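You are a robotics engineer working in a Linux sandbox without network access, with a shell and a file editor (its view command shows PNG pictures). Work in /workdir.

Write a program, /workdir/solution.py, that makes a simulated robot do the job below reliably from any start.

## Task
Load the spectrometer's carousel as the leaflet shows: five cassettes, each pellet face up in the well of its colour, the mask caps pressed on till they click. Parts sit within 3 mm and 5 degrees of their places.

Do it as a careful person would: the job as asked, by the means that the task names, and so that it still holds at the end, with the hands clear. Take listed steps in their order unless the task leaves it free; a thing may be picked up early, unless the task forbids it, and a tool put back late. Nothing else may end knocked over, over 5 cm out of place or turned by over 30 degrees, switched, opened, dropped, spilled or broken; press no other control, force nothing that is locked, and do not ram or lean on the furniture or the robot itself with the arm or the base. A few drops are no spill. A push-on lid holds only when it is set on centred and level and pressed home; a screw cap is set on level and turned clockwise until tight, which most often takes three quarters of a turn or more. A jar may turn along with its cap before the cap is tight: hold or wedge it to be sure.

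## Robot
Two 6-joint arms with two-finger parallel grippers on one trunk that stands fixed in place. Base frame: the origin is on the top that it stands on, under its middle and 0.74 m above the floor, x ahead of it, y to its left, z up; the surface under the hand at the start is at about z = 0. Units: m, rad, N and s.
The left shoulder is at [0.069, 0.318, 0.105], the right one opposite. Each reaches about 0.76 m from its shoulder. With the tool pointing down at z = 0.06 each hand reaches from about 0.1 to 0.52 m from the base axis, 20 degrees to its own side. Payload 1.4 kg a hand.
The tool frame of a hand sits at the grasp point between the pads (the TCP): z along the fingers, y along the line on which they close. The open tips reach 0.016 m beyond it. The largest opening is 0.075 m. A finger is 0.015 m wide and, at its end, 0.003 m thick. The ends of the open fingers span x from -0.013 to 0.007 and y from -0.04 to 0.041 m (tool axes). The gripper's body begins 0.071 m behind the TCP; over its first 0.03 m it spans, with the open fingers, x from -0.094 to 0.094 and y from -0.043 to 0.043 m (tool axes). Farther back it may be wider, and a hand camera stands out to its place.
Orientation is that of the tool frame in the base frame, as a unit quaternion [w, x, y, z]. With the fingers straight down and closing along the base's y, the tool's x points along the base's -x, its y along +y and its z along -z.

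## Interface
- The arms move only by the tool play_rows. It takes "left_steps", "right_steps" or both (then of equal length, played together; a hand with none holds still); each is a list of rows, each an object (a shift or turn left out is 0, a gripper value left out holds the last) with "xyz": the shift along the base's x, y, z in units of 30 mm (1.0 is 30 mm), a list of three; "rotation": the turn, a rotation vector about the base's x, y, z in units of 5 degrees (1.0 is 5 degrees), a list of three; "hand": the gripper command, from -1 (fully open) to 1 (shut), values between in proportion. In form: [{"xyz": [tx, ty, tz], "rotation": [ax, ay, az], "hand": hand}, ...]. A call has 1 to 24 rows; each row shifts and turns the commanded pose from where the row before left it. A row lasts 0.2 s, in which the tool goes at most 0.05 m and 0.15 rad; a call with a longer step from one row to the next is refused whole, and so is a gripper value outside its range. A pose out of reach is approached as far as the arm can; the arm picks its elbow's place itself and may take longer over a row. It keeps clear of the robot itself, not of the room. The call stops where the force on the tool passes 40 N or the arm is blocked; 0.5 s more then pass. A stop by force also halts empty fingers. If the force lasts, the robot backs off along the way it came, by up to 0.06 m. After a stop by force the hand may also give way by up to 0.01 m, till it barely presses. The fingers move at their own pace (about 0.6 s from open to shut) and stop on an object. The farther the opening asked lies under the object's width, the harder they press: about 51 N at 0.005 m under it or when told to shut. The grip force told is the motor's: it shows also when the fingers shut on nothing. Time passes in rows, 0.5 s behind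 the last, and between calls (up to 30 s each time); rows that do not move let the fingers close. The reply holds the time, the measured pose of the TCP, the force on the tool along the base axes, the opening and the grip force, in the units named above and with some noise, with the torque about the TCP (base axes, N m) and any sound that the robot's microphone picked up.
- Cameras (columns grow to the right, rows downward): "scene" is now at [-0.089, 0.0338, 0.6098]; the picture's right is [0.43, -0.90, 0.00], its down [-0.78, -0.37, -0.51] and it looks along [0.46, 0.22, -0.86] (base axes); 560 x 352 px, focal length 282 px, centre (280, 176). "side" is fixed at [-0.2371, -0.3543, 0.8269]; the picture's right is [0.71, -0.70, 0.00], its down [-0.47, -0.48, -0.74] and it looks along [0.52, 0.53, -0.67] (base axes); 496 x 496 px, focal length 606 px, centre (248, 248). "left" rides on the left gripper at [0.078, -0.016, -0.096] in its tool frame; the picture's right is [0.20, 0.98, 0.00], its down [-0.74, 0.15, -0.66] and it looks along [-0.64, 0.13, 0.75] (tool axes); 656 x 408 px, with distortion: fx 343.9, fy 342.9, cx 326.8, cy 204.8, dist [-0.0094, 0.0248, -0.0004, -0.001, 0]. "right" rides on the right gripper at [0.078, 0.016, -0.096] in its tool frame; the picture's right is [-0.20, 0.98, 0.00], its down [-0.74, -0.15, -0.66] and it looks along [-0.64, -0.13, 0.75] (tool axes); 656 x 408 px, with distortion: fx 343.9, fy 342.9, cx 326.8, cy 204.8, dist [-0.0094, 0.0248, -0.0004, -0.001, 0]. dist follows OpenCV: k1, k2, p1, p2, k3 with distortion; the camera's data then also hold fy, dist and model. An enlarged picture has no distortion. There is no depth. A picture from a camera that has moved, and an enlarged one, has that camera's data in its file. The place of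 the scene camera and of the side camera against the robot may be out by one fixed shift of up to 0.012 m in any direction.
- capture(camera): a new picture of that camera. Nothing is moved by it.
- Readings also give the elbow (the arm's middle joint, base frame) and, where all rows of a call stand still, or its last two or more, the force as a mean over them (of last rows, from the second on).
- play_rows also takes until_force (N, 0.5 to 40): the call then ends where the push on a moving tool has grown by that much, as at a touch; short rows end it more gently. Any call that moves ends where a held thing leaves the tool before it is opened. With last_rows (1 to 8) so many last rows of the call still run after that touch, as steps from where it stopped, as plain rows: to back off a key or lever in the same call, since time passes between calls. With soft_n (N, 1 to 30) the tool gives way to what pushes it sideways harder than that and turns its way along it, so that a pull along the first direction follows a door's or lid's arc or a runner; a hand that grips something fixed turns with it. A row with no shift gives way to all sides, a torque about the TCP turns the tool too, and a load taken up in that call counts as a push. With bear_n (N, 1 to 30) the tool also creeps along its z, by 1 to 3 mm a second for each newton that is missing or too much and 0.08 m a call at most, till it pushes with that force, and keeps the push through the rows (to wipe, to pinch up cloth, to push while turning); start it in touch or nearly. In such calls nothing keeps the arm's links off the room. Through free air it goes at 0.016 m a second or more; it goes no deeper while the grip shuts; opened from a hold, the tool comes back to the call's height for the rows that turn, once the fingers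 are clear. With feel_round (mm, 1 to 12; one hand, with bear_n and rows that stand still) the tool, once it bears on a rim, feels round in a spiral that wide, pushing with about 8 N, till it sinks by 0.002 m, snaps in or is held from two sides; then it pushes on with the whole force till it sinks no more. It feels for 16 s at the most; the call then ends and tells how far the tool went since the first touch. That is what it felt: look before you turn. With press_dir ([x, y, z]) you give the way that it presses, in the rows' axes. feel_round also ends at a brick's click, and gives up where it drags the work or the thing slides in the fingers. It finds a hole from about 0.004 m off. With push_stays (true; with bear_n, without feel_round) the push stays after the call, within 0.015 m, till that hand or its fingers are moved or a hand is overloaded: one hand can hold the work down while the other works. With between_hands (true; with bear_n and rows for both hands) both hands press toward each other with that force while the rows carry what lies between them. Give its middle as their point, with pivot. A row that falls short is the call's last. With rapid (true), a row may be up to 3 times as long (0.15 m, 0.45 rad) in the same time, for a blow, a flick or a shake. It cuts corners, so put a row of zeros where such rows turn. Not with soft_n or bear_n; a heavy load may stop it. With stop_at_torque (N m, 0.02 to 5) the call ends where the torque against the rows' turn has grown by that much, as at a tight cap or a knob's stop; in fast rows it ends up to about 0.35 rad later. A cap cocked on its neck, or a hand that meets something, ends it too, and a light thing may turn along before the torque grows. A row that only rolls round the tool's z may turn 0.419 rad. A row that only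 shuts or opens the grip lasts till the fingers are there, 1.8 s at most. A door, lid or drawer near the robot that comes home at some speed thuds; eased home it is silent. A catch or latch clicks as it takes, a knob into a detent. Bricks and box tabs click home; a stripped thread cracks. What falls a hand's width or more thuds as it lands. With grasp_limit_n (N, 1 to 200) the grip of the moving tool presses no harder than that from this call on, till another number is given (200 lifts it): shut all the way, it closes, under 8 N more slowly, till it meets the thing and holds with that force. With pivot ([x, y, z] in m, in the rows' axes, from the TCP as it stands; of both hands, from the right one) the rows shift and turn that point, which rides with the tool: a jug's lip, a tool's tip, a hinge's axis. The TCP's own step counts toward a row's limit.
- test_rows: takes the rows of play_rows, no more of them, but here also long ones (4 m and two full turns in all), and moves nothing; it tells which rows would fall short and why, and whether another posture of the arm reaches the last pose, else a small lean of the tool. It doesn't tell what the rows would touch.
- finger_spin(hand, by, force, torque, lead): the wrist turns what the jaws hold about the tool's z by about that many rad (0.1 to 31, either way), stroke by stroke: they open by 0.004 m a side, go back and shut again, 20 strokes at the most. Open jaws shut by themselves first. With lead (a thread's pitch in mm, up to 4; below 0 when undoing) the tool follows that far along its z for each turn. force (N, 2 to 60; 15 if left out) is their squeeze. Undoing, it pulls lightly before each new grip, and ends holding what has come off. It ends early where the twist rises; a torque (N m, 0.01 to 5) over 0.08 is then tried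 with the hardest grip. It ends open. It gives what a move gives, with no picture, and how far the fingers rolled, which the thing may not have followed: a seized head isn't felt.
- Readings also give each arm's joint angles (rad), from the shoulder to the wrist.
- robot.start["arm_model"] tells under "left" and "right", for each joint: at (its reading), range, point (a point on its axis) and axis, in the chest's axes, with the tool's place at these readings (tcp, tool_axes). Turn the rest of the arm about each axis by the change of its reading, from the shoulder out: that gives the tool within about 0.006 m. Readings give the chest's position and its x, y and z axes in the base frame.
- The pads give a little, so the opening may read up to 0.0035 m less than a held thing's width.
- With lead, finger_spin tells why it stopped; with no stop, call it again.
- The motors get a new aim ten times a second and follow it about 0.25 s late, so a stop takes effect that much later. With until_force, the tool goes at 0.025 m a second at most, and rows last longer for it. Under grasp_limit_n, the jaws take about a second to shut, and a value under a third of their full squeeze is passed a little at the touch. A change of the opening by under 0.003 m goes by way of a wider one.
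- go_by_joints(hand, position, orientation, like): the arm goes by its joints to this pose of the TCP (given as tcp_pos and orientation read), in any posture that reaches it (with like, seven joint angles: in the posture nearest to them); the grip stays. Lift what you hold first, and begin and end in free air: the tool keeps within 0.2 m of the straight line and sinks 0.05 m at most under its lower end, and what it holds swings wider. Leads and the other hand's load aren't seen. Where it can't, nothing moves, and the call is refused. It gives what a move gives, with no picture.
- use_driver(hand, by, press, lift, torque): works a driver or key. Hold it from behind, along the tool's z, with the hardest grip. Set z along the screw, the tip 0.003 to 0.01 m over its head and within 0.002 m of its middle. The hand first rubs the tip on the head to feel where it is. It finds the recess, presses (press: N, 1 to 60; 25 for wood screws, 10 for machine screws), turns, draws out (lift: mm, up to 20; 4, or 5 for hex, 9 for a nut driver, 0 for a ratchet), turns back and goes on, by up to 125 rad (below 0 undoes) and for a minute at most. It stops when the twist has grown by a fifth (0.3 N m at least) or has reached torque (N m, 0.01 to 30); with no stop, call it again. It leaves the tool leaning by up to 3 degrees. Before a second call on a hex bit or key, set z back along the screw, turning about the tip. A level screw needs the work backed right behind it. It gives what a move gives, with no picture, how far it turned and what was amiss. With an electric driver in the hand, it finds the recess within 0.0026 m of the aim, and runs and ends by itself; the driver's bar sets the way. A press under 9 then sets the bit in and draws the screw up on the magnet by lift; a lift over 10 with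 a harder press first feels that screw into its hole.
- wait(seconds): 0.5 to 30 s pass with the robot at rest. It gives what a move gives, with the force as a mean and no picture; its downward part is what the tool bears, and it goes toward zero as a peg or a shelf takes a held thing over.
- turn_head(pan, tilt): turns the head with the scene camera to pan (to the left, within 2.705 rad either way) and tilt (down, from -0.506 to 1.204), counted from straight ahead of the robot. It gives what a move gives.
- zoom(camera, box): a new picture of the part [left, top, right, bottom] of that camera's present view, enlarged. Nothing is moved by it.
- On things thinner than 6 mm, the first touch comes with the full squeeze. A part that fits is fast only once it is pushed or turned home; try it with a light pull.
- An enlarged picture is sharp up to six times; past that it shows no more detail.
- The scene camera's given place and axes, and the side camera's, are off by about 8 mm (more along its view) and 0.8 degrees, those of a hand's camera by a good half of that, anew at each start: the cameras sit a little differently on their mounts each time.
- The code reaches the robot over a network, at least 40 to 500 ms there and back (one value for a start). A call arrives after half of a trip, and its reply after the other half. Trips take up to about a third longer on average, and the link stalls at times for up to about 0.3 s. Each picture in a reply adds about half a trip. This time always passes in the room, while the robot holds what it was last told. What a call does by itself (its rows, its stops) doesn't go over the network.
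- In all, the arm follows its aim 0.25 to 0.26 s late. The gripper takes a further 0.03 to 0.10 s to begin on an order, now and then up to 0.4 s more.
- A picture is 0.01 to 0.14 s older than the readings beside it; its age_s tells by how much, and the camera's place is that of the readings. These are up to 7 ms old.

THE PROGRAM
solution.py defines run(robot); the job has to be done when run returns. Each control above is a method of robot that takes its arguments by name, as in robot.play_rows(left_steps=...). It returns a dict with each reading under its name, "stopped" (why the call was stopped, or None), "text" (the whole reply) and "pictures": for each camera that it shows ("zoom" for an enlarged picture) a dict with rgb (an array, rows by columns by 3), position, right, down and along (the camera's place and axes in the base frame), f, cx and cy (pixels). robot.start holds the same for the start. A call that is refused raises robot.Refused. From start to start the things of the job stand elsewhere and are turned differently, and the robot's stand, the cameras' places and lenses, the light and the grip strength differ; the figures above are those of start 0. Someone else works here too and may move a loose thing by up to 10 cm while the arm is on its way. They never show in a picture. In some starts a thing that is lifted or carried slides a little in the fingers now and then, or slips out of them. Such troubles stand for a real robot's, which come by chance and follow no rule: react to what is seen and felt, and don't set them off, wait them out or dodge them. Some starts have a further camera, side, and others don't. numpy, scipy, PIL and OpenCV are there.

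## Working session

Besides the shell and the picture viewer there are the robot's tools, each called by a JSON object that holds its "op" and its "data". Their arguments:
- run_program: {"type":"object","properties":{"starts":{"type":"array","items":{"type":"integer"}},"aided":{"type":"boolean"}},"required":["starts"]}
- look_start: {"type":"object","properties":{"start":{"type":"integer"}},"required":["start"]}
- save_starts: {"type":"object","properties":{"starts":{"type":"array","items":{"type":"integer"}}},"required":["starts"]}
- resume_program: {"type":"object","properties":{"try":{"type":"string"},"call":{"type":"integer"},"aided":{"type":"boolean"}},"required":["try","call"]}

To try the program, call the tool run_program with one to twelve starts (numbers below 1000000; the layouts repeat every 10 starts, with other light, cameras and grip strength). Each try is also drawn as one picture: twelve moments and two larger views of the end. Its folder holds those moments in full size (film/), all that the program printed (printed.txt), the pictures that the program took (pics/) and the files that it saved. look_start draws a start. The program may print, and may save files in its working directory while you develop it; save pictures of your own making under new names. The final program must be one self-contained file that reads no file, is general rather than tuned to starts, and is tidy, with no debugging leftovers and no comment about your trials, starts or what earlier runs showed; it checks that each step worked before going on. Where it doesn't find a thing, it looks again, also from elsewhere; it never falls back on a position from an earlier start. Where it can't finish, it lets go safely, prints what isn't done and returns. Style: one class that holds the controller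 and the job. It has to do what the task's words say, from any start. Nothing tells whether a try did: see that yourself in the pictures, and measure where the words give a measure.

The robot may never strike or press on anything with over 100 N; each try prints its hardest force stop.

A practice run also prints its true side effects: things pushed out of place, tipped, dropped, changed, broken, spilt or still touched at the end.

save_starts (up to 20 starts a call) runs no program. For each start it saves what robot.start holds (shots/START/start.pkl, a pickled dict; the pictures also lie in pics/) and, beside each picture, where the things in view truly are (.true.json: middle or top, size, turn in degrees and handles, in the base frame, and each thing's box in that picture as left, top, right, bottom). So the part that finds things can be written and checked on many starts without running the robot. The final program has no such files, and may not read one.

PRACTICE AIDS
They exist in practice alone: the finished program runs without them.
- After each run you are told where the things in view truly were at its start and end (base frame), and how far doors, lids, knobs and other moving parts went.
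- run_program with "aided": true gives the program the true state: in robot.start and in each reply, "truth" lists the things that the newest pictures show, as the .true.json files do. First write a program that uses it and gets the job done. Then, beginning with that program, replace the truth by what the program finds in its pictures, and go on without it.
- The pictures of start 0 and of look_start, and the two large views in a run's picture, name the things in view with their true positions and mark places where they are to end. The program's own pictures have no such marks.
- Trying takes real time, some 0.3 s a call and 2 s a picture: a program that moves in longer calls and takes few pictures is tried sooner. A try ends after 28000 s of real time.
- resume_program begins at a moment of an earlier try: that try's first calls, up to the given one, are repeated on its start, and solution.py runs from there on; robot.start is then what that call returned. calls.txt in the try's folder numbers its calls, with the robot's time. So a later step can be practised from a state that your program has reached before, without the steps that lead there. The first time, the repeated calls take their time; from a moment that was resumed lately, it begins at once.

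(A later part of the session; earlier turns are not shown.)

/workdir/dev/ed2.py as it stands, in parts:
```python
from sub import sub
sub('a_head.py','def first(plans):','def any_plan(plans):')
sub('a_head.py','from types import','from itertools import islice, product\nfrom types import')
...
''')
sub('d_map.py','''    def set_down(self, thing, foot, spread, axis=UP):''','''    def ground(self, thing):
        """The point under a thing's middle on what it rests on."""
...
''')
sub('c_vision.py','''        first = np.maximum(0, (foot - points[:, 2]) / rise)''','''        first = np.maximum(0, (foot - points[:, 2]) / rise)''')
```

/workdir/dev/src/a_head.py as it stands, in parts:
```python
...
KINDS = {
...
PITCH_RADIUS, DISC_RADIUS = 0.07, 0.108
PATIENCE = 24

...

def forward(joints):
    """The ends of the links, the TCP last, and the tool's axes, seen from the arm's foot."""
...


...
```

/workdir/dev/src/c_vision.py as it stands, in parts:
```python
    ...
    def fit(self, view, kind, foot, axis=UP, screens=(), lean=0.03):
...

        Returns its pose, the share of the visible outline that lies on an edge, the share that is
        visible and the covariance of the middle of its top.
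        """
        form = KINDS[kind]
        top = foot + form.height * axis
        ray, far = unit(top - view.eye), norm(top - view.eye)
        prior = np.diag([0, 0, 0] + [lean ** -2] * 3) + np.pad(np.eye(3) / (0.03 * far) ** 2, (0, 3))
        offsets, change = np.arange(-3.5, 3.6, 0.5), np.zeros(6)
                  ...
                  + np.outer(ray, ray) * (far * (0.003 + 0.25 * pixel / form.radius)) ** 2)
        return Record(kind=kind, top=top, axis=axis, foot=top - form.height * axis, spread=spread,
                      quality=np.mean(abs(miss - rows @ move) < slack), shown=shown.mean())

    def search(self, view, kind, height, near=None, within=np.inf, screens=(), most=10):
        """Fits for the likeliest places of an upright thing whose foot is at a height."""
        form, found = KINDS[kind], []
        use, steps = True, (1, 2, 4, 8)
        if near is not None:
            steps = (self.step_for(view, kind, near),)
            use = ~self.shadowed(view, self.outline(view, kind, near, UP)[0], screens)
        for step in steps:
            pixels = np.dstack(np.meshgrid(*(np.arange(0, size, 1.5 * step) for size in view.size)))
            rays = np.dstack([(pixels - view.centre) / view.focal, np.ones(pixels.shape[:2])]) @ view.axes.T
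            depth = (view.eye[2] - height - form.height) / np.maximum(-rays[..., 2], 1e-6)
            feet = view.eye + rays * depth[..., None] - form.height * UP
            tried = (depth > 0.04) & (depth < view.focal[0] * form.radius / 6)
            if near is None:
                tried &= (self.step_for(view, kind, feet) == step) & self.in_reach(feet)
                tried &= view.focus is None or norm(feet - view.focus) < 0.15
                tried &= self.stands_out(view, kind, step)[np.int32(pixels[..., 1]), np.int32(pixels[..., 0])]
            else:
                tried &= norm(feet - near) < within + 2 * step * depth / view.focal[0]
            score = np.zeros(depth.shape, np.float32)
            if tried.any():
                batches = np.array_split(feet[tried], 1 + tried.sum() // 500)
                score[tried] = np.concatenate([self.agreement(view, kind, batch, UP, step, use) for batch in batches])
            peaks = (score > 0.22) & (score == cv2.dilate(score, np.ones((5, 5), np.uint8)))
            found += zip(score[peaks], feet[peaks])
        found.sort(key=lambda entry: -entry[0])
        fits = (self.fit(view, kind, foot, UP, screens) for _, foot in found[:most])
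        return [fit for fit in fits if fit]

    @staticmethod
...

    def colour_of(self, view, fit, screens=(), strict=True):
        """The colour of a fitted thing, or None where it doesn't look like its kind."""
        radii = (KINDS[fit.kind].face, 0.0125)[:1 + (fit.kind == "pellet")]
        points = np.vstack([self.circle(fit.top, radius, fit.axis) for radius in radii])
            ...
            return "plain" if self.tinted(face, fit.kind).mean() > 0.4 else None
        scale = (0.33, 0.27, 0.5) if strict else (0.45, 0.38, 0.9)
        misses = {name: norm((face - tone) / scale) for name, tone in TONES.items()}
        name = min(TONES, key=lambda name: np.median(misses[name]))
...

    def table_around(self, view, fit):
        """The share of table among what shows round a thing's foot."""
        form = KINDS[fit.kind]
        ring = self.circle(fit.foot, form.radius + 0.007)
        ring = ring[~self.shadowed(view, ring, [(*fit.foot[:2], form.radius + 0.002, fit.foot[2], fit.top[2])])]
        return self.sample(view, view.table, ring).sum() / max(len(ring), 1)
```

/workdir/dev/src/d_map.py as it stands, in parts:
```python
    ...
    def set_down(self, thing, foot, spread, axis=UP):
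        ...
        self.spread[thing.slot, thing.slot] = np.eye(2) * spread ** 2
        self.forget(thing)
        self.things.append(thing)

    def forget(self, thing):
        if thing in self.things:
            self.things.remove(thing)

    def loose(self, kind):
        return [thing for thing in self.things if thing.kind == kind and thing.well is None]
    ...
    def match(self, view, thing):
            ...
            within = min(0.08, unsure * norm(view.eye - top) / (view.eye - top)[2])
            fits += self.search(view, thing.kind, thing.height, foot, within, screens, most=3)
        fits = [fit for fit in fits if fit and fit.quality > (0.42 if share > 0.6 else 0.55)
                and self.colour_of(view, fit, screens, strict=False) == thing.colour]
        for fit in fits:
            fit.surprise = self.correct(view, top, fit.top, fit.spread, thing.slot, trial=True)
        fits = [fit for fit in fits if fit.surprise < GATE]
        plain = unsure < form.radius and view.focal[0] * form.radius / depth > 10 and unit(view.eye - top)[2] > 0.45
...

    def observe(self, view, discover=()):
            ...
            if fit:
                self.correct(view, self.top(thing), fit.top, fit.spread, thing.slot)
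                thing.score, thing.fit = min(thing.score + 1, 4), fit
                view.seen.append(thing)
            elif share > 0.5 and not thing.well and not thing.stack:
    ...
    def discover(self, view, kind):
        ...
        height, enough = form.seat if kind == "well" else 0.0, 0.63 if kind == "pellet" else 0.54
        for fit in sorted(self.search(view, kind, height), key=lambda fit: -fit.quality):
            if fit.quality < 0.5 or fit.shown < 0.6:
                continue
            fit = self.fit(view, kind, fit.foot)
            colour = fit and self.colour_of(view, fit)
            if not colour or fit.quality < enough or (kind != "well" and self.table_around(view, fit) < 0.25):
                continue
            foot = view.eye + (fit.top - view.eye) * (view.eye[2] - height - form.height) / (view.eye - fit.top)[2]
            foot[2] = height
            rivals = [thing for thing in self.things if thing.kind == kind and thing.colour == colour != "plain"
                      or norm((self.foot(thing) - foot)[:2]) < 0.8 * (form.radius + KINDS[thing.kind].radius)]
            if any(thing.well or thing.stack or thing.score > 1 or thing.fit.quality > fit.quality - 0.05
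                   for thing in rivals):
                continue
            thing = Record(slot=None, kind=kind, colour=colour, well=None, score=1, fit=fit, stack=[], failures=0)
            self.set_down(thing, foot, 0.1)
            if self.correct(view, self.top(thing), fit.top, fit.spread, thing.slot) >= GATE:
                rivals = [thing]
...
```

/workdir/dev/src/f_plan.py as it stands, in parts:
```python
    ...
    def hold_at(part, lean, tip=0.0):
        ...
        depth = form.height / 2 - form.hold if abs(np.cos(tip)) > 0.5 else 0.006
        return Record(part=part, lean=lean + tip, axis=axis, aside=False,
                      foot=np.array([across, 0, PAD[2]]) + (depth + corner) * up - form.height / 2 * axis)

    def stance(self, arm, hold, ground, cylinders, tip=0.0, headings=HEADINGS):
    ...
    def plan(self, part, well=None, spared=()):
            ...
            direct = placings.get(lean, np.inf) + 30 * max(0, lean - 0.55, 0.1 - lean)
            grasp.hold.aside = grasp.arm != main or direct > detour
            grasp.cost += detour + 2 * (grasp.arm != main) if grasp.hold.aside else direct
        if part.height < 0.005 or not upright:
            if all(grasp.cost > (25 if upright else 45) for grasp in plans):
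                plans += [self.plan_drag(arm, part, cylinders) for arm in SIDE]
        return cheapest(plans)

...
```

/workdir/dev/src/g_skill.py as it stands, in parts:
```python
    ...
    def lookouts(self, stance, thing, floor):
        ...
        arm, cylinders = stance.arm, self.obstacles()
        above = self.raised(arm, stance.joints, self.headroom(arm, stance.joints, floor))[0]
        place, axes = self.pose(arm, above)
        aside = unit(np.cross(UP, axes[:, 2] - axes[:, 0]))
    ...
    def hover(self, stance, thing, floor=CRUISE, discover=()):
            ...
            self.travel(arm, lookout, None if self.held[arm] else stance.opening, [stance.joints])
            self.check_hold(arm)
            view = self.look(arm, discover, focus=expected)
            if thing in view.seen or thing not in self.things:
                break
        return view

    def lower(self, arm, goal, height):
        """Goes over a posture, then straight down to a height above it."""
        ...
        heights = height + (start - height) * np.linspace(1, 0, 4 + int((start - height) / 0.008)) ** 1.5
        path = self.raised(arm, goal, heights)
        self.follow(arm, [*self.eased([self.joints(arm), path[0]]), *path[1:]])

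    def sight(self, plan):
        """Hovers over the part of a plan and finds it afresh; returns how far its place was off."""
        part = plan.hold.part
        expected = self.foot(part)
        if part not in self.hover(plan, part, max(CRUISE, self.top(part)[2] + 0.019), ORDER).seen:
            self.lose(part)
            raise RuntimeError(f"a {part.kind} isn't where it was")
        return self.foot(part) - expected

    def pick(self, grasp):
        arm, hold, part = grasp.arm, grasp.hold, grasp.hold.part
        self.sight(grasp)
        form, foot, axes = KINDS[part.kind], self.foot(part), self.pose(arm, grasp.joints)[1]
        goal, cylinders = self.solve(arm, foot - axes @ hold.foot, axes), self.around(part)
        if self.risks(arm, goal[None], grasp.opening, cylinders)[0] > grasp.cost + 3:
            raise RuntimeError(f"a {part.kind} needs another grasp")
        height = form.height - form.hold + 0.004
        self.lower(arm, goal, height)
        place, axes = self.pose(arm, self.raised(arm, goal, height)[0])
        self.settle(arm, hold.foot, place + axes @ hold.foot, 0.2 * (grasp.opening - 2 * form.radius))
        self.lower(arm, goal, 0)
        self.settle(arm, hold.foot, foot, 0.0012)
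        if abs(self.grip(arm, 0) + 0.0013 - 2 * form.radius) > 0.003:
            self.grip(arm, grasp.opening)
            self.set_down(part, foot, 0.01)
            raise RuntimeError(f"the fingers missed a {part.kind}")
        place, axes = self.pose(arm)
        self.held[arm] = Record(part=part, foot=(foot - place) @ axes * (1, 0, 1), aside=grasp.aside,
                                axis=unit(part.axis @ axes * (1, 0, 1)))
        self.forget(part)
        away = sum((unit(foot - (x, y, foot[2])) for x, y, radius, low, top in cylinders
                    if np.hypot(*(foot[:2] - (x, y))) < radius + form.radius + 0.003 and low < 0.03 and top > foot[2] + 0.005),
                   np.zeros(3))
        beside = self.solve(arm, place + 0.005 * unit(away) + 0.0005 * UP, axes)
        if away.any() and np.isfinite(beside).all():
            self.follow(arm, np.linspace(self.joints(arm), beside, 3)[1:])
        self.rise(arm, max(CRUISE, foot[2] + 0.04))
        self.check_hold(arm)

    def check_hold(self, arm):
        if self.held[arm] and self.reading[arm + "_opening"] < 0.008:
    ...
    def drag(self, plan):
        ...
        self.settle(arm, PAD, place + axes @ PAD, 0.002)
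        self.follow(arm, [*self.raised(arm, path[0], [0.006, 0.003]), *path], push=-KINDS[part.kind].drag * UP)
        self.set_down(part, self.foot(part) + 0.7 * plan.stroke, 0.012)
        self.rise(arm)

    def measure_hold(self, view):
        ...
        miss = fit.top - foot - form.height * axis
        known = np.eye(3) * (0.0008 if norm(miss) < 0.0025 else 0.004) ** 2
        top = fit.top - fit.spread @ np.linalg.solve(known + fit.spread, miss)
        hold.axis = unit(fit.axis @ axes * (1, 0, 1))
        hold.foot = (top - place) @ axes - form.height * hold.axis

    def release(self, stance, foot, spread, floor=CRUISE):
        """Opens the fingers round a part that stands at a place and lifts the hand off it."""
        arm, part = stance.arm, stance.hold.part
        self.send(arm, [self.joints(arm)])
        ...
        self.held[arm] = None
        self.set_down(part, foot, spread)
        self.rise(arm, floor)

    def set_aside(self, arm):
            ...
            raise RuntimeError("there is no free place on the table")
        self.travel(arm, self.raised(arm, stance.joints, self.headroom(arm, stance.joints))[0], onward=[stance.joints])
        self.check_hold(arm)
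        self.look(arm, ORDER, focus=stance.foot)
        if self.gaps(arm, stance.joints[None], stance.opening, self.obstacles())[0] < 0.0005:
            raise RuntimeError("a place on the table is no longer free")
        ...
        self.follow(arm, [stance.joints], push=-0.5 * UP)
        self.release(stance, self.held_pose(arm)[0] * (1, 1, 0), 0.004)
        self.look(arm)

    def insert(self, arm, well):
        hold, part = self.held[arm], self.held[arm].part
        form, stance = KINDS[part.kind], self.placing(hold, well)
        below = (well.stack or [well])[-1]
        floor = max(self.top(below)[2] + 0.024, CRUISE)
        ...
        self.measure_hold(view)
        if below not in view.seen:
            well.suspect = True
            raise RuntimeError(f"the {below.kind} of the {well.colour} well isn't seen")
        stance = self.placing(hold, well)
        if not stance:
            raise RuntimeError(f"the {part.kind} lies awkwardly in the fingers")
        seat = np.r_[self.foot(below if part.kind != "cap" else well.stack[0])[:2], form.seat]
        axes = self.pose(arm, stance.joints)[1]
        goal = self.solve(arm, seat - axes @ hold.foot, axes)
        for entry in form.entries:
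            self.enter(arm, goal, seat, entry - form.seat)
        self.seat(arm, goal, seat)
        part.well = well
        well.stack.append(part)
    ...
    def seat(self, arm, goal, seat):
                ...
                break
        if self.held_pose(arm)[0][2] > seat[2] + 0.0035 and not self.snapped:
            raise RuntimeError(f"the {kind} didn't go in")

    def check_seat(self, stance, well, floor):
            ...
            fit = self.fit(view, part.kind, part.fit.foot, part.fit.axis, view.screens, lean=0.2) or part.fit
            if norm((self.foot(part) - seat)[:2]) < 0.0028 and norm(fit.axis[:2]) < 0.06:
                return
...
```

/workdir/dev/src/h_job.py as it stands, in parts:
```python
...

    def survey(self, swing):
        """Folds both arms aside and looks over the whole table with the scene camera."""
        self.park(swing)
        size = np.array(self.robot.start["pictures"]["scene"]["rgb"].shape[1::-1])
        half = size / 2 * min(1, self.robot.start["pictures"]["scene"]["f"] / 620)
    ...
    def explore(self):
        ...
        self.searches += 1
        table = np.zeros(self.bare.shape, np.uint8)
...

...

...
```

```bash
cd /workdir/dev; cat > ed3.py <<'EOF'
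from sub import sub
sub('a_head.py','''def forward(joints):''','''def resting(axis):
    """The nearest of the ways in which a thing's axis can point when it rests on the table."""
    return np.sign(axis[2]) * UP if abs(axis[2]) > 0.5 else unit(axis * (1, 1, 0))


def held_as(part, foot, axis, aside=False):
    """A part's place in a tool's frame, with the lean of the tool at which the part is upright."""
    axis = unit(axis * (1, 0, 1))
    return Record(part=part, foot=foot, axis=axis, lean=np.arctan2(-axis[0], -axis[2]), aside=aside)


def forward(joints):''')
sub('a_head.py','PATIENCE = 24','LYING = [np.array([np.cos(angle), np.sin(angle), 0.0]) for angle in np.radians(np.arange(0, 180, 15))]\nPATIENCE = 36')
sub('f_plan.py','''        return Record(part=part, lean=lean + tip, axis=axis, aside=False,
                      foot=np.array([across, 0, PAD[2]]) + (depth + corner) * up - form.height / 2 * axis)
''','''        return held_as(part, np.array([across, 0, PAD[2]]) + (depth + corner) * up - form.height / 2 * axis, axis)
''')
sub('c_vision.py','''        ray, far = unit(top - view.eye), norm(top - view.eye)
''','''        ray, far, lean = unit(top - view.eye), norm(top - view.eye), lean if abs(axis[2]) > 0.5 else 0.25
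''')
sub('c_vision.py','''        Returns its pose, the share of the visible outline that lies on an edge, the share that is
        visible and the covariance of the middle of its top.
''','''        Returns its pose, the share of the visible outline that lies on an edge, how many points more
        do so than not, the share that is visible and the covariance of the middle of its top.
''')
sub('c_vision.py','''        return Record(kind=kind, top=top, axis=axis, foot=top - form.height * axis, spread=spread,
                      quality=np.mean(abs(miss - rows @ move) < slack), shown=shown.mean())

    def search(self, view, kind, height, near=None, within=np.inf, screens=(), most=10):
        """Fits for the likeliest places of an upright thing whose foot is at a height."""
        form, found = KINDS[kind], []
        use, steps = True, (1, 2, 4, 8)
        if near is not None:
            steps = (self.step_for(view, kind, near),)
            use = ~self.shadowed(view, self.outline(view, kind, near, UP)[0], screens)
        for step in steps:
            pixels = np.dstack(np.meshgrid(*(np.arange(0, size, 1.5 * step) for size in view.size)))
            rays = np.dstack([(pixels - view.centre) / view.focal, np.ones(pixels.shape[:2])]) @ view.axes.T
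            depth = (view.eye[2] - height - form.height) / np.maximum(-rays[..., 2], 1e-6)
            feet = view.eye + rays * depth[..., None] - form.height * UP
            tried = (depth > 0.04) & (depth < view.focal[0] * form.radius / 6)
            if near is None:
                tried &= (self.step_for(view, kind, feet) == step) & self.in_reach(feet)
                tried &= view.focus is None or norm(feet - view.focus) < 0.15
                tried &= self.stands_out(view, kind, step)[np.int32(pixels[..., 1]), np.int32(pixels[..., 0])]
            else:
                tried &= norm(feet - near) < within + 2 * step * depth / view.focal[0]
            score = np.zeros(depth.shape, np.float32)
            if tried.any():
                batches = np.array_split(feet[tried], 1 + tried.sum() // 500)
                score[tried] = np.concatenate([self.agreement(view, kind, batch, UP, step, use) for batch in batches])
            peaks = (score > 0.22) & (score == cv2.dilate(score, np.ones((5, 5), np.uint8)))
            found += zip(score[peaks], feet[peaks])
        found.sort(key=lambda entry: -entry[0])
        fits = (self.fit(view, kind, foot, UP, screens) for _, foot in found[:most])
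        return [fit for fit in fits if fit]
''','''        hits = abs(miss - rows @ move) < slack
        return Record(kind=kind, top=top, axis=axis, foot=top - form.height * axis, spread=spread,
                      quality=hits.mean(), evidence=hits.sum() - (~hits).sum(), shown=shown.mean())

    def refit(self, view, fit, screens=()):
        """Fits a thing again as it would rest; a kind that may have tumbled is also tried end for end."""
        poses = [(fit.foot, resting(fit.axis)), (fit.top, -resting(fit.axis))][:1 + (fit.kind in self.tumbled)]
        fits = (self.fit(view, fit.kind, foot, axis, screens) for foot, axis in poses)
        return max(filter(None, fits), key=lambda fit: fit.evidence + 4 * fit.axis[2], default=None)

    def search(self, view, kind, height, axes, near=None, within=np.inf, screens=(), most=10):
        """Fits for the likeliest places of a thing that rests at a height with its axis in one of some ways.

        It is sought all over the picture, or else with its foot near a point.
        """
        form, found, tall = KINDS[kind], [], 2 * half_height(KINDS[kind], axes[0][2])
        use, steps = True, (1, 2, 4, 8)
        if near is not None:
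            steps = (self.step_for(view, kind, near),)
            use = ~self.shadowed(view, self.outline(view, kind, near, axes[0])[0], screens)
        for step in steps:
            pixels = np.dstack(np.meshgrid(*(np.arange(0, size, 1.5 * step) for size in view.size)))
            rays = np.dstack([(pixels - view.centre) / view.focal, np.ones(pixels.shape[:2])]) @ view.axes.T
            depth = (view.eye[2] - height - tall) / np.maximum(-rays[..., 2], 1e-6)
            ground = view.eye + rays * depth[..., None] - tall * UP
            tried = (depth > 0.04) & (depth < view.focal[0] * form.radius / 6)
            if near is None:
                tried &= (self.step_for(view, kind, ground) == step) & self.in_reach(ground)
                tried &= (unit(rays)[..., 2] < -0.3) & (view.focus is None or norm(ground - view.focus) < 0.15)
                tried &= self.stands_out(view, kind, step)[np.int32(pixels[..., 1]), np.int32(pixels[..., 0])]
            else:
                tried &= norm(self.foot_over(kind, ground, axes[0]) - near) < within + 2 * step * depth / view.focal[0]
            scores = np.zeros((len(axes), *depth.shape), np.float32)
            for score, axis in zip(scores, axes if tried.any() else ()):
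                batches = np.array_split(self.foot_over(kind, ground[tried], axis), 1 + tried.sum() // 500)
                score[tried] = np.concatenate([self.agreement(view, kind, batch, axis, step, use) for batch in batches])
            score = scores.max(0)
            peaks = (score > 0.22) & (score == cv2.dilate(score, np.ones((5, 5), np.uint8)))
            found += zip(score[peaks], ground[peaks], np.array(axes)[scores.argmax(0)[peaks]])
        found.sort(key=lambda entry: -entry[0])
        fits = (self.fit(view, kind, self.foot_over(kind, at, axis), axis, screens) for _, at, axis in found[:most])
        return [fit for fit in fits if fit]
''')
sub('c_vision.py','''    def colour_of(self, view, fit, screens=(), strict=True):
        """The colour of a fitted thing, or None where it doesn't look like its kind."""
''','''    def colour_of(self, view, fit, screens=(), expected=None):
        """The colour of a fitted thing, or None where it doesn't look like its kind.

        A thing that is expected is judged more leniently. A pellet that hides its face is taken for a missing one.
        """
''')
sub('c_vision.py','''        scale = (0.33, 0.27, 0.5) if strict else (0.45, 0.38, 0.9)
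''','''        if fit.axis[2] < 0.5:
            known = [thing.colour for thing in self.things if thing.kind == "pellet"]
            return expected or next((colour for colour in TONES if colour not in known), None)
        strict = expected is None
        scale = (0.33, 0.27, 0.5) if strict else (0.45, 0.38, 0.9)
''')
sub('c_vision.py','''        form = KINDS[fit.kind]
        ring = self.circle(fit.foot, form.radius + 0.007)
        ring = ring[~self.shadowed(view, ring, [(*fit.foot[:2], form.radius + 0.002, fit.foot[2], fit.top[2])])]
''','''        x, y, radius, low, top = self.cylinder(fit, (fit.foot, fit.axis))
        ring = self.circle(np.array([x, y, low]), radius + 0.007)
        ring = ring[~self.shadowed(view, ring, [(x, y, radius + 0.002, low, top)])]
''')
sub('d_map.py','''self.search(view, thing.kind, thing.height, foot, within, screens, most=3)''','''self.search(view, thing.kind, self.ground(thing)[2], [thing.axis], foot, within, screens, most=3)''')
sub('d_map.py','''self.colour_of(view, fit, screens, strict=False) == thing.colour]
        for fit in fits:
            fit.surprise = self.correct(view, top, fit.top, fit.spread, thing.slot, trial=True)
''','''self.colour_of(view, fit, screens, thing.colour) == thing.colour]
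        for fit in fits:
            fit.screens, top = screens, foot + form.height * resting(fit.axis)
            fit.surprise = self.correct(view, top, fit.top, fit.spread, thing.slot, trial=True)
''')
sub('d_map.py','''                self.correct(view, self.top(thing), fit.top, fit.spread, thing.slot)
                thing.score, thing.fit = min(thing.score + 1, 4), fit
''','''                thing.score, thing.fit, thing.axis = min(thing.score + 1, 4), fit, resting(fit.axis)
                self.correct(view, self.top(thing), fit.top, fit.spread, thing.slot)
''')
sub('d_map.py','''        self.forget(thing)
        self.doubt += np.exp(-(norm(GROUND - self.foot(thing)) / 0.12) ** 2)
''','''        self.forget(thing)
        self.suspect(self.foot(thing))

    def suspect(self, place):
        """Has the table round a place searched again before the job goes on."""
        self.doubt += np.exp(-(norm((GROUND - place)[..., :2]) / 0.12) ** 2)
        self.search_until = max(self.search_until, self.searches + 3)
''')
sub('d_map.py','''        for fit in sorted(self.search(view, kind, height), key=lambda fit: -fit.quality):
            if fit.quality < 0.5 or fit.shown < 0.6:
                continue
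            fit = self.fit(view, kind, fit.foot)
            colour = fit and self.colour_of(view, fit)
            if not colour or fit.quality < enough or (kind != "well" and self.table_around(view, fit) < 0.25):
                continue
            foot = view.eye + (fit.top - view.eye) * (view.eye[2] - height - form.height) / (view.eye - fit.top)[2]
            foot[2] = height
            rivals = [thing for thing in self.things if thing.kind == kind and thing.colour == colour != "plain"
                      or norm((self.foot(thing) - foot)[:2]) < 0.8 * (form.radius + KINDS[thing.kind].radius)]
            if any(thing.well or thing.stack or thing.score > 1 or thing.fit.quality > fit.quality - 0.05
                   for thing in rivals):
                continue
            thing = Record(slot=None, kind=kind, colour=colour, well=None, score=1, fit=fit, stack=[], failures=0)
            self.set_down(thing, foot, 0.1)
''','''        fits = self.search(view, kind, height, [UP])
        if kind in self.tumbled and view.camera in SIDE:
            fits += self.search(view, kind, height, LYING)
        fits = (self.refit(view, fit) for fit in fits if fit.quality >= 0.5 and fit.shown >= 0.6)
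        for fit in sorted(filter(None, fits), key=lambda fit: -fit.quality):
            colour, axis = self.colour_of(view, fit), resting(fit.axis)
            if not colour or fit.quality < enough or (kind != "well" and self.table_around(view, fit) < 0.25):
                continue
            level = self.foot_over(kind, height * UP, axis)[2]
            top = view.eye + (fit.top - view.eye) * (view.eye[2] - level - form.height * axis[2]) / (view.eye - fit.top)[2]
            middle = top - form.height / 2 * axis
            rivals = [thing for thing in self.things if thing.kind == kind and thing.colour == colour != "plain"
                      or norm((self.ground(thing) - middle)[:2]) < 0.8 * (form.radius + KINDS[thing.kind].radius)]
            if any(thing.well or thing.stack or thing.score > 1 or thing.fit.quality > fit.quality - 0.05
                   for thing in rivals):
                continue
            thing = Record(slot=None, kind=kind, colour=colour, well=None, score=1, fit=fit, stack=[], failures=0)
            fit.screens = ()
            self.set_down(thing, top - form.height * axis, 0.1, axis)
''')
# skills
sub('g_skill.py','''        above = self.raised(arm, stance.joints, self.headroom(arm, stance.joints, floor))[0]
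''','''        above = self.ascent(arm, stance.joints, floor)[-1]
''')
sub('g_skill.py','''        path = self.raised(arm, goal, heights)
        self.follow(arm, [*self.eased([self.joints(arm), path[0]]), *path[1:]])
''','''        path = self.uncramped(arm, self.raised(arm, goal, heights[::-1]))[::-1]
        self.follow(arm, [*self.eased([self.joints(arm), path[0]]), *path[1:]])
''')
s=open('src/g_skill.py').read()
a=s.index('    def sight('); b=s.index('    def check_hold(')
s=s[:a]+'''    def sight(self, plan):
        """Hovers over the part of a plan and finds it afresh; returns how far its place was off."""
        part = plan.hold.part
        expected, axis = self.ground(part), part.axis
        view = self.hover(plan, part, max(CRUISE, self.cylinder(part)[4] + 0.019), ORDER)
        if part not in view.seen:
            self.lose(part)
            raise RuntimeError(f"a {part.kind} isn't where it was")
        fit = self.refit(view, part.fit, part.fit.screens) or part.fit
        if fit.axis @ part.axis < 0:
            self.set_down(part, self.top(part), 0.003, -part.axis)
        if part.axis @ axis < 0.99:
            raise RuntimeError(f"a {part.kind} lies otherwise than it seemed")
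        return self.ground(part) - expected

    def pick(self, grasp):
        arm, hold, part = grasp.arm, grasp.hold, grasp.hold.part
        self.sight(grasp)
        form, ground, axes = KINDS[part.kind], self.ground(part), self.pose(arm, grasp.joints)[1]
        middle, point = self.foot(part) + form.height / 2 * part.axis, hold.foot + form.height / 2 * hold.axis
        goal, cylinders = self.solve(arm, middle - axes @ point, axes), self.around(part)
        if self.risks(arm, goal[None], grasp.opening, cylinders)[0] > grasp.cost + 3:
            raise RuntimeError(f"a {part.kind} needs another grasp")
        height = self.headroom(arm, goal, self.cylinder(part)[4] + 0.004)
        self.lower(arm, goal, height)
        place, axes = self.pose(arm, self.raised(arm, goal, height)[0])
        self.settle(arm, point, place + axes @ point, 0.2 * (grasp.opening - 2 * form.radius))
        self.lower(arm, goal, 0)
        self.settle(arm, point, middle, (0.0016, 0.0016, 0.001))
        place, axes = self.pose(arm)
        if abs(place + axes @ point - middle)[2] > 0.003 + 0.001 * part.failures:
            raise RuntimeError(f"the hand doesn't come to rest at a {part.kind}")
        if abs(self.grip(arm, 0) + 0.0013 - 2 * form.radius) > 0.003:
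            self.grip(arm, grasp.opening)
            self.set_down(part, self.foot(part), 0.01, part.axis)
            raise RuntimeError(f"the fingers missed a {part.kind}")
        place, axes = self.pose(arm)
        axis = unit(part.axis @ axes * (1, 0, 1))
        self.held[arm] = held_as(part, (middle - place) @ axes * (1, 0, 1) - form.height / 2 * axis, axis, hold.aside)
        self.forget(part)
        away = sum((unit(ground - (x, y, ground[2])) for x, y, radius, low, top in cylinders
                    if np.hypot(*(ground[:2] - (x, y))) < radius + form.radius + 0.003
                    and low < 0.03 and top > ground[2] + 0.005), np.zeros(3))
        beside = self.solve(arm, place + 0.005 * unit(away) + 0.0005 * UP, axes)
        if away.any() and np.isfinite(beside).all():
            self.follow(arm, np.linspace(self.joints(arm), beside, 3)[1:])
        self.rise(arm, max(CRUISE, ground[2] + 0.04))
        self.check_hold(arm)

'''+s[b:]
open('src/g_skill.py','w').write(s)
sub('g_skill.py','''        self.follow(arm, [*self.raised(arm, path[0], [0.006, 0.003]), *path], push=-KINDS[part.kind].drag * UP)
        self.set_down(part, self.foot(part) + 0.7 * plan.stroke, 0.012)
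''','''        self.set_down(part, self.foot(part) + 0.6 * plan.stroke, 0.012, part.axis)
        self.follow(arm, [*self.raised(arm, path[0], [0.006, 0.003]), *path], push=-KINDS[part.kind].drag * UP)
''')
sub('g_skill.py','''        known = np.eye(3) * (0.0008 if norm(miss) < 0.0025 else 0.004) ** 2
        top = fit.top - fit.spread @ np.linalg.solve(known + fit.spread, miss)
        hold.axis = unit(fit.axis @ axes * (1, 0, 1))
        hold.foot = (top - place) @ axes - form.height * hold.axis

    def release(self, stance, foot, spread, floor=CRUISE):
        """Opens the fingers round a part that stands at a place and lifts the hand off it."""
''','''        slid = norm(np.cross(miss, unit(fit.top - view.eye))) > 0.0022
        top = fit.top - fit.spread @ np.linalg.solve(np.eye(3) * (0.004 if slid else 0.0008) ** 2 + fit.spread, miss)
        axis = unit(fit.axis @ axes * (1, 0, 1))
        self.held[arm] = held_as(hold.part, (top - place) @ axes - form.height * axis, axis)

    def release(self, stance, foot, spread, floor=CRUISE, axis=UP):
        """Opens the fingers round a part that comes to rest at a place and lifts the hand off it."""
''')
sub('g_skill.py','''        self.set_down(part, foot, spread)
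        self.rise(arm, floor)''','''        self.set_down(part, foot, spread, axis)
        self.rise(arm, floor)''')
sub('g_skill.py','''        self.travel(arm, self.raised(arm, stance.joints, self.headroom(arm, stance.joints))[0], onward=[stance.joints])
        self.check_hold(arm)
        self.look(arm, ORDER, focus=stance.foot)
''','''        self.shunned.append((arm, stance.joints))
        self.travel(arm, self.ascent(arm, stance.joints)[-1], onward=[stance.joints])
        self.check_hold(arm)
        self.look(arm, ORDER, focus=stance.spot)
''')
sub('g_skill.py','''        self.release(stance, self.held_pose(arm)[0] * (1, 1, 0), 0.004)
        self.look(arm)
''','''        self.check_hold(arm)
        part = stance.hold.part
        ground = np.r_[self.cylinder(part, self.held_pose(arm))[:2], 0]
        self.release(stance, self.foot_over(part.kind, ground, stance.axis), 0.004 + 0.015 * stance.fall, axis=stance.axis)
        self.shunned.pop()
        self.look(arm)
''')
sub('g_skill.py','''        hold, part = self.held[arm], self.held[arm].part
        form, stance = KINDS[part.kind], self.placing(hold, well)
''','''        part = self.held[arm].part
        form, stance = KINDS[part.kind], self.placing(self.held[arm], well)
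''')
sub('g_skill.py','''        if below not in view.seen:
            well.suspect = True
            raise RuntimeError(f"the {below.kind} of the {well.colour} well isn't seen")
        stance = self.placing(hold, well)
''','''        if below not in view.seen and part.failures < 2:
            raise RuntimeError(f"the {below.kind} of the {well.colour} well isn't seen")
        hold = self.held[arm]
        stance = self.placing(hold, well)
''')
sub('g_skill.py','''        axes = self.pose(arm, stance.joints)[1]
        goal = self.solve(arm, seat - axes @ hold.foot, axes)
        for entry in form.entries:
            self.enter(arm, goal, seat, entry - form.seat)
        self.seat(arm, goal, seat)
''','''        aim = seat + (0, 0.0015, -0.0015)[part.failures % 3] * unit((view.eye - seat) * (1, 1, 0)) * part.jammed
        axes = self.pose(arm, stance.joints)[1]
        goal = self.solve(arm, aim - axes @ hold.foot, axes)
        for entry in form.entries:
            self.enter(arm, goal, aim, entry - form.seat)
        self.seat(arm, goal, aim)
''')
sub('g_skill.py','''        if self.held_pose(arm)[0][2] > seat[2] + 0.0035 and not self.snapped:
            raise RuntimeError(f"the {kind} didn't go in")
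''','''        self.check_hold(arm)
        slack = max(0.0035, 0.4 * (KINDS[kind].entries[-1] - seat[2]))
        if self.held_pose(arm)[0][2] > seat[2] + slack and not self.snapped:
            self.held[arm].part.jammed = True
            raise RuntimeError(f"the {kind} didn't go in")
''')
sub('d_map.py','''stack=[], failures=0)''','''stack=[],
                           failures=0, jammed=False)''')
sub('g_skill.py','''< 0.0028 and norm(fit.axis[:2]) < 0.06:''','''< 0.0028 and norm(fit.axis[:2]) < (0.06 if part.kind == "pellet" else 0.15):''')
# job
sub('h_job.py','''    def survey(self, swing):
        """Folds both arms aside and looks over the whole table with the scene camera."""
        self.park(swing)
''','''    def survey(self):
        """Folds both arms aside, another way each time, and looks over the whole table with the scene camera."""
        self.surveys += 1
        self.park((1.7, 1.1, 0.1)[self.surveys % 3])
''')
sub('h_job.py','''        self.searches += 1
''','''        self.searches += 1
        if self.searches % 6 == 0:
            self.tumbled.update(kind for kind in ORDER if kind in self.missing() and self.searches > 6)
            return self.survey()
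''')
sub('h_job.py','''        parts = [part for part in parts if part.height > 0.005] or parts
''','''        parts = [part for part in parts if self.ground(part)[2] > 0.005] or parts
''')
sub('f_plan.py','''        if part.height < 0.005 or not upright:
            if all(grasp.cost > (25 if upright else 45) for grasp in plans):
                plans += [self.plan_drag(arm, part, cylinders) for arm in SIDE]
''','''        if self.ground(part)[2] < 0.005 and all(grasp.cost > (25 if upright else 50) for grasp in plans):
            plans += [self.plan_drag(arm, part, cylinders) for arm in SIDE]
''')
sub('h_job.py','''        plan = next(filter(None, (self.plan(part, well) for part, well in pairs[:5])), None)
        plan = plan or next(filter(None, (self.plan_clearing(part) for part, _ in pairs[:5])), None)
        if not plan:
            raise RuntimeError(f"no hand can get at a {kind}")
''','''        for self.least_elbow in (STEADY_ELBOW, LOWER[2]):
            plan = any_plan(self.plan(part, well) for part, well in pairs[:5])
            if plan := plan or any_plan(self.plan_clearing(part) for part, _ in pairs[:5]):
                break
        else:
            for part in [part for other in ORDER for part in self.loose(other) if part.score < 2 or other == kind]:
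                self.lose(part)
            raise RuntimeError(f"no hand can get at a {kind}")
''')
sub('h_job.py','''            hold.part.failures += 1
            hold.aside = hold.part.failures % 3 == 0
            raise
''','''            hold.part.failures += 1
            if self.held[arm]:
                self.held[arm].aside = hold.part.failures % 3 == 0
            raise
''')
sub('h_job.py','''                self.doubt += np.exp(-(norm(GROUND - self.pose(arm)[0] * (1, 1, 0)) / 0.12) ** 2)
''','''                self.suspect(self.pose(arm)[0])
                self.tumbled.add(self.held[arm].part.kind)
''')
sub('h_job.py','''        if not self.loose("well"):
            self.surveys += 1
            self.survey((0.3, 1.1, 1.7)[self.surveys % 3])
''','''        self.drop_stray_wells()
        if not self.loose("well"):
            self.survey()
''')
sub('h_job.py','self.searches < 10 and','self.searches < self.search_until and')
sub('h_job.py','''    def advance(self):''','''    def drop_stray_wells(self):
        """Drops from the map what was taken for a well but doesn't lie on a circle with the others."""
        wells = self.loose("well")
        feet = np.array([self.foot(well) for well in wells]).reshape(-1, 3)
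        chords = 2 * PITCH_RADIUS * np.sin(np.radians([36, 72]))
        partners = (abs(norm(feet[:, None] - feet)[..., None] - chords) < 0.015).any(-1).sum(-1)
        for well, count in zip(wells, partners):
            if count < partners.max() - 1 and not well.stack:
                self.lose(well)

    def advance(self):''')
EOF
python3 ed3.py
python3 - <<'EOF'
s=open('/workdir/dev/t_dbg.py').read()
s=s.replace("' ASIDE' if p.aside else ''","(' ASIDE' if p.hold.aside else '')+' axis %s'%p.hold.part.axis*(p.hold.part.axis[2]<.5)")
s=s.replace("super().measure_hold(view); p,ax","super().measure_hold(view); h=s.held[view.camera]; p,ax")
s=s.replace("s.foot(t)[:2]*1e3)\n","s.foot(t)[:2]*1e3)+('~%s'%t.axis if t.axis[2]<.5 else '')\n")
s=s.replace("    def explore(s)","    def plan_aside(s,arm):\n        t=time.time(); p=super().plan_aside(arm); s.say('  spot %s'%(p and '%s axis %s fall %.2f lean %.2f'%(p.spot*1e3,p.axis,p.fall,np.arccos(-s.pose(arm,p.joints)[1][2,2])))+' %.1fs'%(time.time()-t)); return p\n    def explore(s)")
open('/workdir/dev/t_dbg.py','w').write(s)
s=open('/workdir/dev/tv.py').read().replace("L.colour_of(v,f,scr,False)","L.colour_of(v,f,scr,x.colour)"); open('/workdir/dev/tv.py','w').write(s)
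s=open('/workdir/dev/tp.py').read().replace("p.aside","p.hold.aside"); open('/workdir/dev/tp.py','w').write(s)
EOF
./build.sh t_dbg.py; ls /tmp/L*.pkl; python3 -m pyflakes ../solution.py 2>/dev/null | head
```

```text
1794 ../solution.py
/tmp/L10.pkl
/tmp/L11.pkl
/tmp/L12.pkl
/tmp/L13.pkl
/tmp/L14.pkl
/tmp/L15.pkl
/tmp/L16.pkl
/tmp/L17.pkl
/tmp/L18.pkl
/tmp/L19.pkl
```

```bash
cd /workdir/dev; export OMP_NUM_THREADS=1 OPENBLAS_NUM_THREADS=1; cat > tq2.py <<'EOF'
from ld import *
np.set_printoptions(precision=2,suppress=True,linewidth=200)
def d(L,p):
    if not p: return 'NONE'
    q=p.joints; pl,ax=L.pose(p.arm,q)
    return '%s %s c%.1f lean %.2f %s'%(p.arm[0],'drag %s'%(p.stroke*1e3) if p.stroke is not None else 'aside' if p.hold.aside else 'direct',p.cost,np.arccos(-ax[2,2]),q)
for n in sys.argv[1:]:
    start,E=logs(n); L=restore(start,pickle.load(open('../runs/%s/end.pkl'%n,'rb'))); L.shunned=[]
    print('==',n,L.held)
    for a in SIDE:
        if L.held[a]:
            h=L.held[a]; L.held[a]=held_as(h.part,h.foot,h.axis); t=time.time(); p=L.plan_aside(a); print('aside',L.held[a].lean,p and (p.spot,p.fall),time.time()-t); L.held[a]=None
    kind,wells=L.next_wells()
    for part in L.loose(kind):
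        t=time.time(); p=L.plan(part,wells[0]); print(kind,part.colour,L.foot(part),d(L,p),'%.1fs'%(time.time()-t))
        if p:
            t=time.time(); lo=L.lookouts(p,part,CRUISE); print('   lookouts',[(L.pose(p.arm,j)[0]-L.pose(p.arm,p.joints)[0])*1e3 for j in lo],[len(list(L.routes(p.arm,j,p.opening))) for j in lo],'%.1fs'%(time.time()-t))
EOF
python3 tq2.py 014_start11 014_start14 014_start16 014_start17 014_start18 2>&1 | cut -c1-250
```

```text
== 014_start11 {'left': namespace(part=namespace(slot=slice(110, 112, None), kind='support', colour='plain', well=None, score=4, fit=namespace(kind='support', top=array([0.72, 0.54, 0.04]), axis=array([-0.02, -0.  ,  1.  ]), foot=array([0.72, 0.54, 0
       [ 0.,  0., -0.],
       [-0., -0.,  0.]]), quality=np.float64(0.7906976744186046), shown=np.float64(0.8037383177570093), surprise=np.float64(0.39910556944070336)), stack=[], failures=0, height=np.float64(0.0), axis=array([0., 0., 1.])), foot=array([0.01, 0.  , 0.03])
aside 1.0048073792588736 (array([0.37, 0.46, 0.  ]), np.float64(0.10480737925887418)) 2.6954288482666016
support plain [0.37 0.37 0.  ] l direct c0.1 lean 0.30 [ 0.22  0.09  2.03  0.72 -0.02  0.02] 0.6s
   lookouts [array([-0. , -0. , 28.5]), array([ 37.23, -27.19,  28.5 ]), array([  8.03, -34.07,  68.5 ])] [6, 6, 6] 3.0s
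== 014_start14 {'left': None, 'right': None}
pellet red [ 0.08 -0.05  0.  ] l direct c3.8 lean 0.50 [-1.42  0.43  1.69  1.15  0.51  1.89] 1.0s
   lookouts [array([-0. ,  0. , 54.5]), array([ 6.06, 34.47, 94.5 ]), array([ 23.49, -39.66,  54.5 ])] [6, 6, 6] 6.7s
pellet white [0.21 0.2  0.  ] l direct c0.7 lean 0.10 [-0.56 -0.3   2.49  0.83 -0.02 -0.5 ] 0.8s
   lookouts [array([-0. ,  0. , 54.5]), array([ 26.02, -38.05,  54.5 ]), array([29.82, -3.26, 94.5 ])] [6, 6, 6] 3.5s
pellet green [0.07 0.11 0.  ] l direct c0.9 lean 0.20 [-1.56 -0.32  2.49  0.75 -0.06 -0.54] 0.8s
   lookouts [array([-0. ,  0. , 54.5]), array([30.7 , 16.81, 94.5 ]), array([45.11, -9.51, 54.5 ])] [6, 6, 6] 4.5s
pellet orange [ 0.38 -0.15  0.  ] l direct c0.1 lean 0.40 [-0.97  0.89  0.95  0.85  0.03 -0.05] 0.6s
   lookouts [array([ 2.22, -5.49, 58.5 ]), array([-14.4 ,  19.48,  98.5 ]), array([-43.54,   0.08,  58.5 ])] [6, 6, 6] 5.4s
pellet black [-0.15  0.05  0.  ] l direct c0.4 lean 0.50 [-2.32 -0.01  2.26  0.32 -0.07 -0.23] 0.7s
   lookouts [array([ 0. ,  0. , 54.5]), array([-29.66,  18.59,  94.5 ]), array([-45.59,  -6.84,  54.5 ])] [6, 6, 6] 5.7s
== 014_start16 {'left': None, 'right': None}
pellet green [0.18 0.14 0.  ] l direct c0.4 lean 0.40 [-0.82 -0.37  2.55  0.74  0.3   0.78] 0.8s
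   lookouts [array([-0. ,  0. , 54.5]), array([ 2.19, 29.92, 94.5 ]), array([37.1 , 27.36, 54.5 ])] [6, 6, 6] 4.5s
pellet white [ 0.25 -0.14  0.  ] l direct c0.0 lean 0.40 [-1.15  0.62  1.43  0.73  0.01 -0.  ] 0.8s
   lookouts [array([-0. ,  0. , 54.5]), array([-19.79, -41.63,  54.5 ]), array([-31.98, -14.22,  94.5 ])] [6, 6, 6] 5.1s
pellet orange [0.44 0.15 0.  ] l direct c0.3 lean 0.20 [-0.38  0.57  1.49  0.94  0.07  0.34] 0.6s
   lookouts [array([-0. ,  0. , 54.5]), array([-22.4 ,  19.95,  94.5 ]), array([-23.28, -26.14,  94.5 ])] [6, 6, 6] 4.0s
pellet black [0.13 0.36 0.  ] l aside c9.6 lean 0.10 [ 0.25 -0.48  2.63  1.14 -0.06  0.63] 0.5s
   lookouts [array([ 0. ,  0. , 54.5])] [6] 1.0s
pellet red [0.08 0.17 0.  ] l direct c3.4 lean 0.10 [-1.31 -0.41  2.56  0.96 -0.03 -0.45] 0.8s
   lookouts [array([ 19.37, -22.91,  54.5 ]), array([-0. ,  0. , 94.5]), array([ -7.36, -45.51,  94.5 ])] [6, 6, 6] 3.9s
== 014_start17 {'left': None, 'right': None}
pellet red [ 0.13 -0.05  0.  ] l direct c0.3 lean 0.20 [-1.36  0.33  1.84  0.77  0.04  0.03] 0.9s
   lookouts [array([-0. ,  0. , 54.5]), array([34.27,  7.13, 94.5 ]), array([-28.15, -36.5 ,  54.5 ])] [6, 6, 6] 4.8s
pellet white [0.32 0.01 0.  ] l direct c0.3 lean 0.30 [-0.8   0.38  1.78  0.68  0.09  0.2 ] 0.8s
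   lookouts [array([-0. ,  0. , 54.5]), array([-12.65, -44.33,  54.5 ]), array([-29.19, -19.31,  94.5 ])] [6, 6, 6] 4.6s
pellet green [-0.12  0.    0.  ] l direct c2.7 lean 0.50 [-2.24  0.16  2.08  0.61 -0.38 -0.91] 0.9s
   lookouts [array([ 0. ,  0. , 10.9])] [3] 1.8s
== 014_start18 {'left': None, 'right': None}
body plain [0.79 0.53 0.  ] l drag [-37.23  14.63  -0.  ] c28.1 lean 1.15 [ 0.39  1.26  0.73 -0.12  0.07 -1.6 ] 1.6s
   lookouts [array([-10.87, -26.75,  80.4 ]), array([-29.9 ,  15.23,  80.4 ]), array([-42.58, -11.96, 120.4 ])] [6, 6, 6] 3.3s
body plain [0.87 0.54 0.  ] NONE 0.4s
body plain [0.74 0.45 0.  ] l drag [-38.92  -9.22  -0.  ] c24.1 lean 1.05 [ 0.09  1.03  1.07 -0.09 -0.38  1.28] 2.7s
   lookouts [array([ 2.34, -0.13, 60.86]), array([-26.21,   9.07, 100.86]), array([-15.48,  42.39,  60.86])] [6, 6, 6] 3.7s
```

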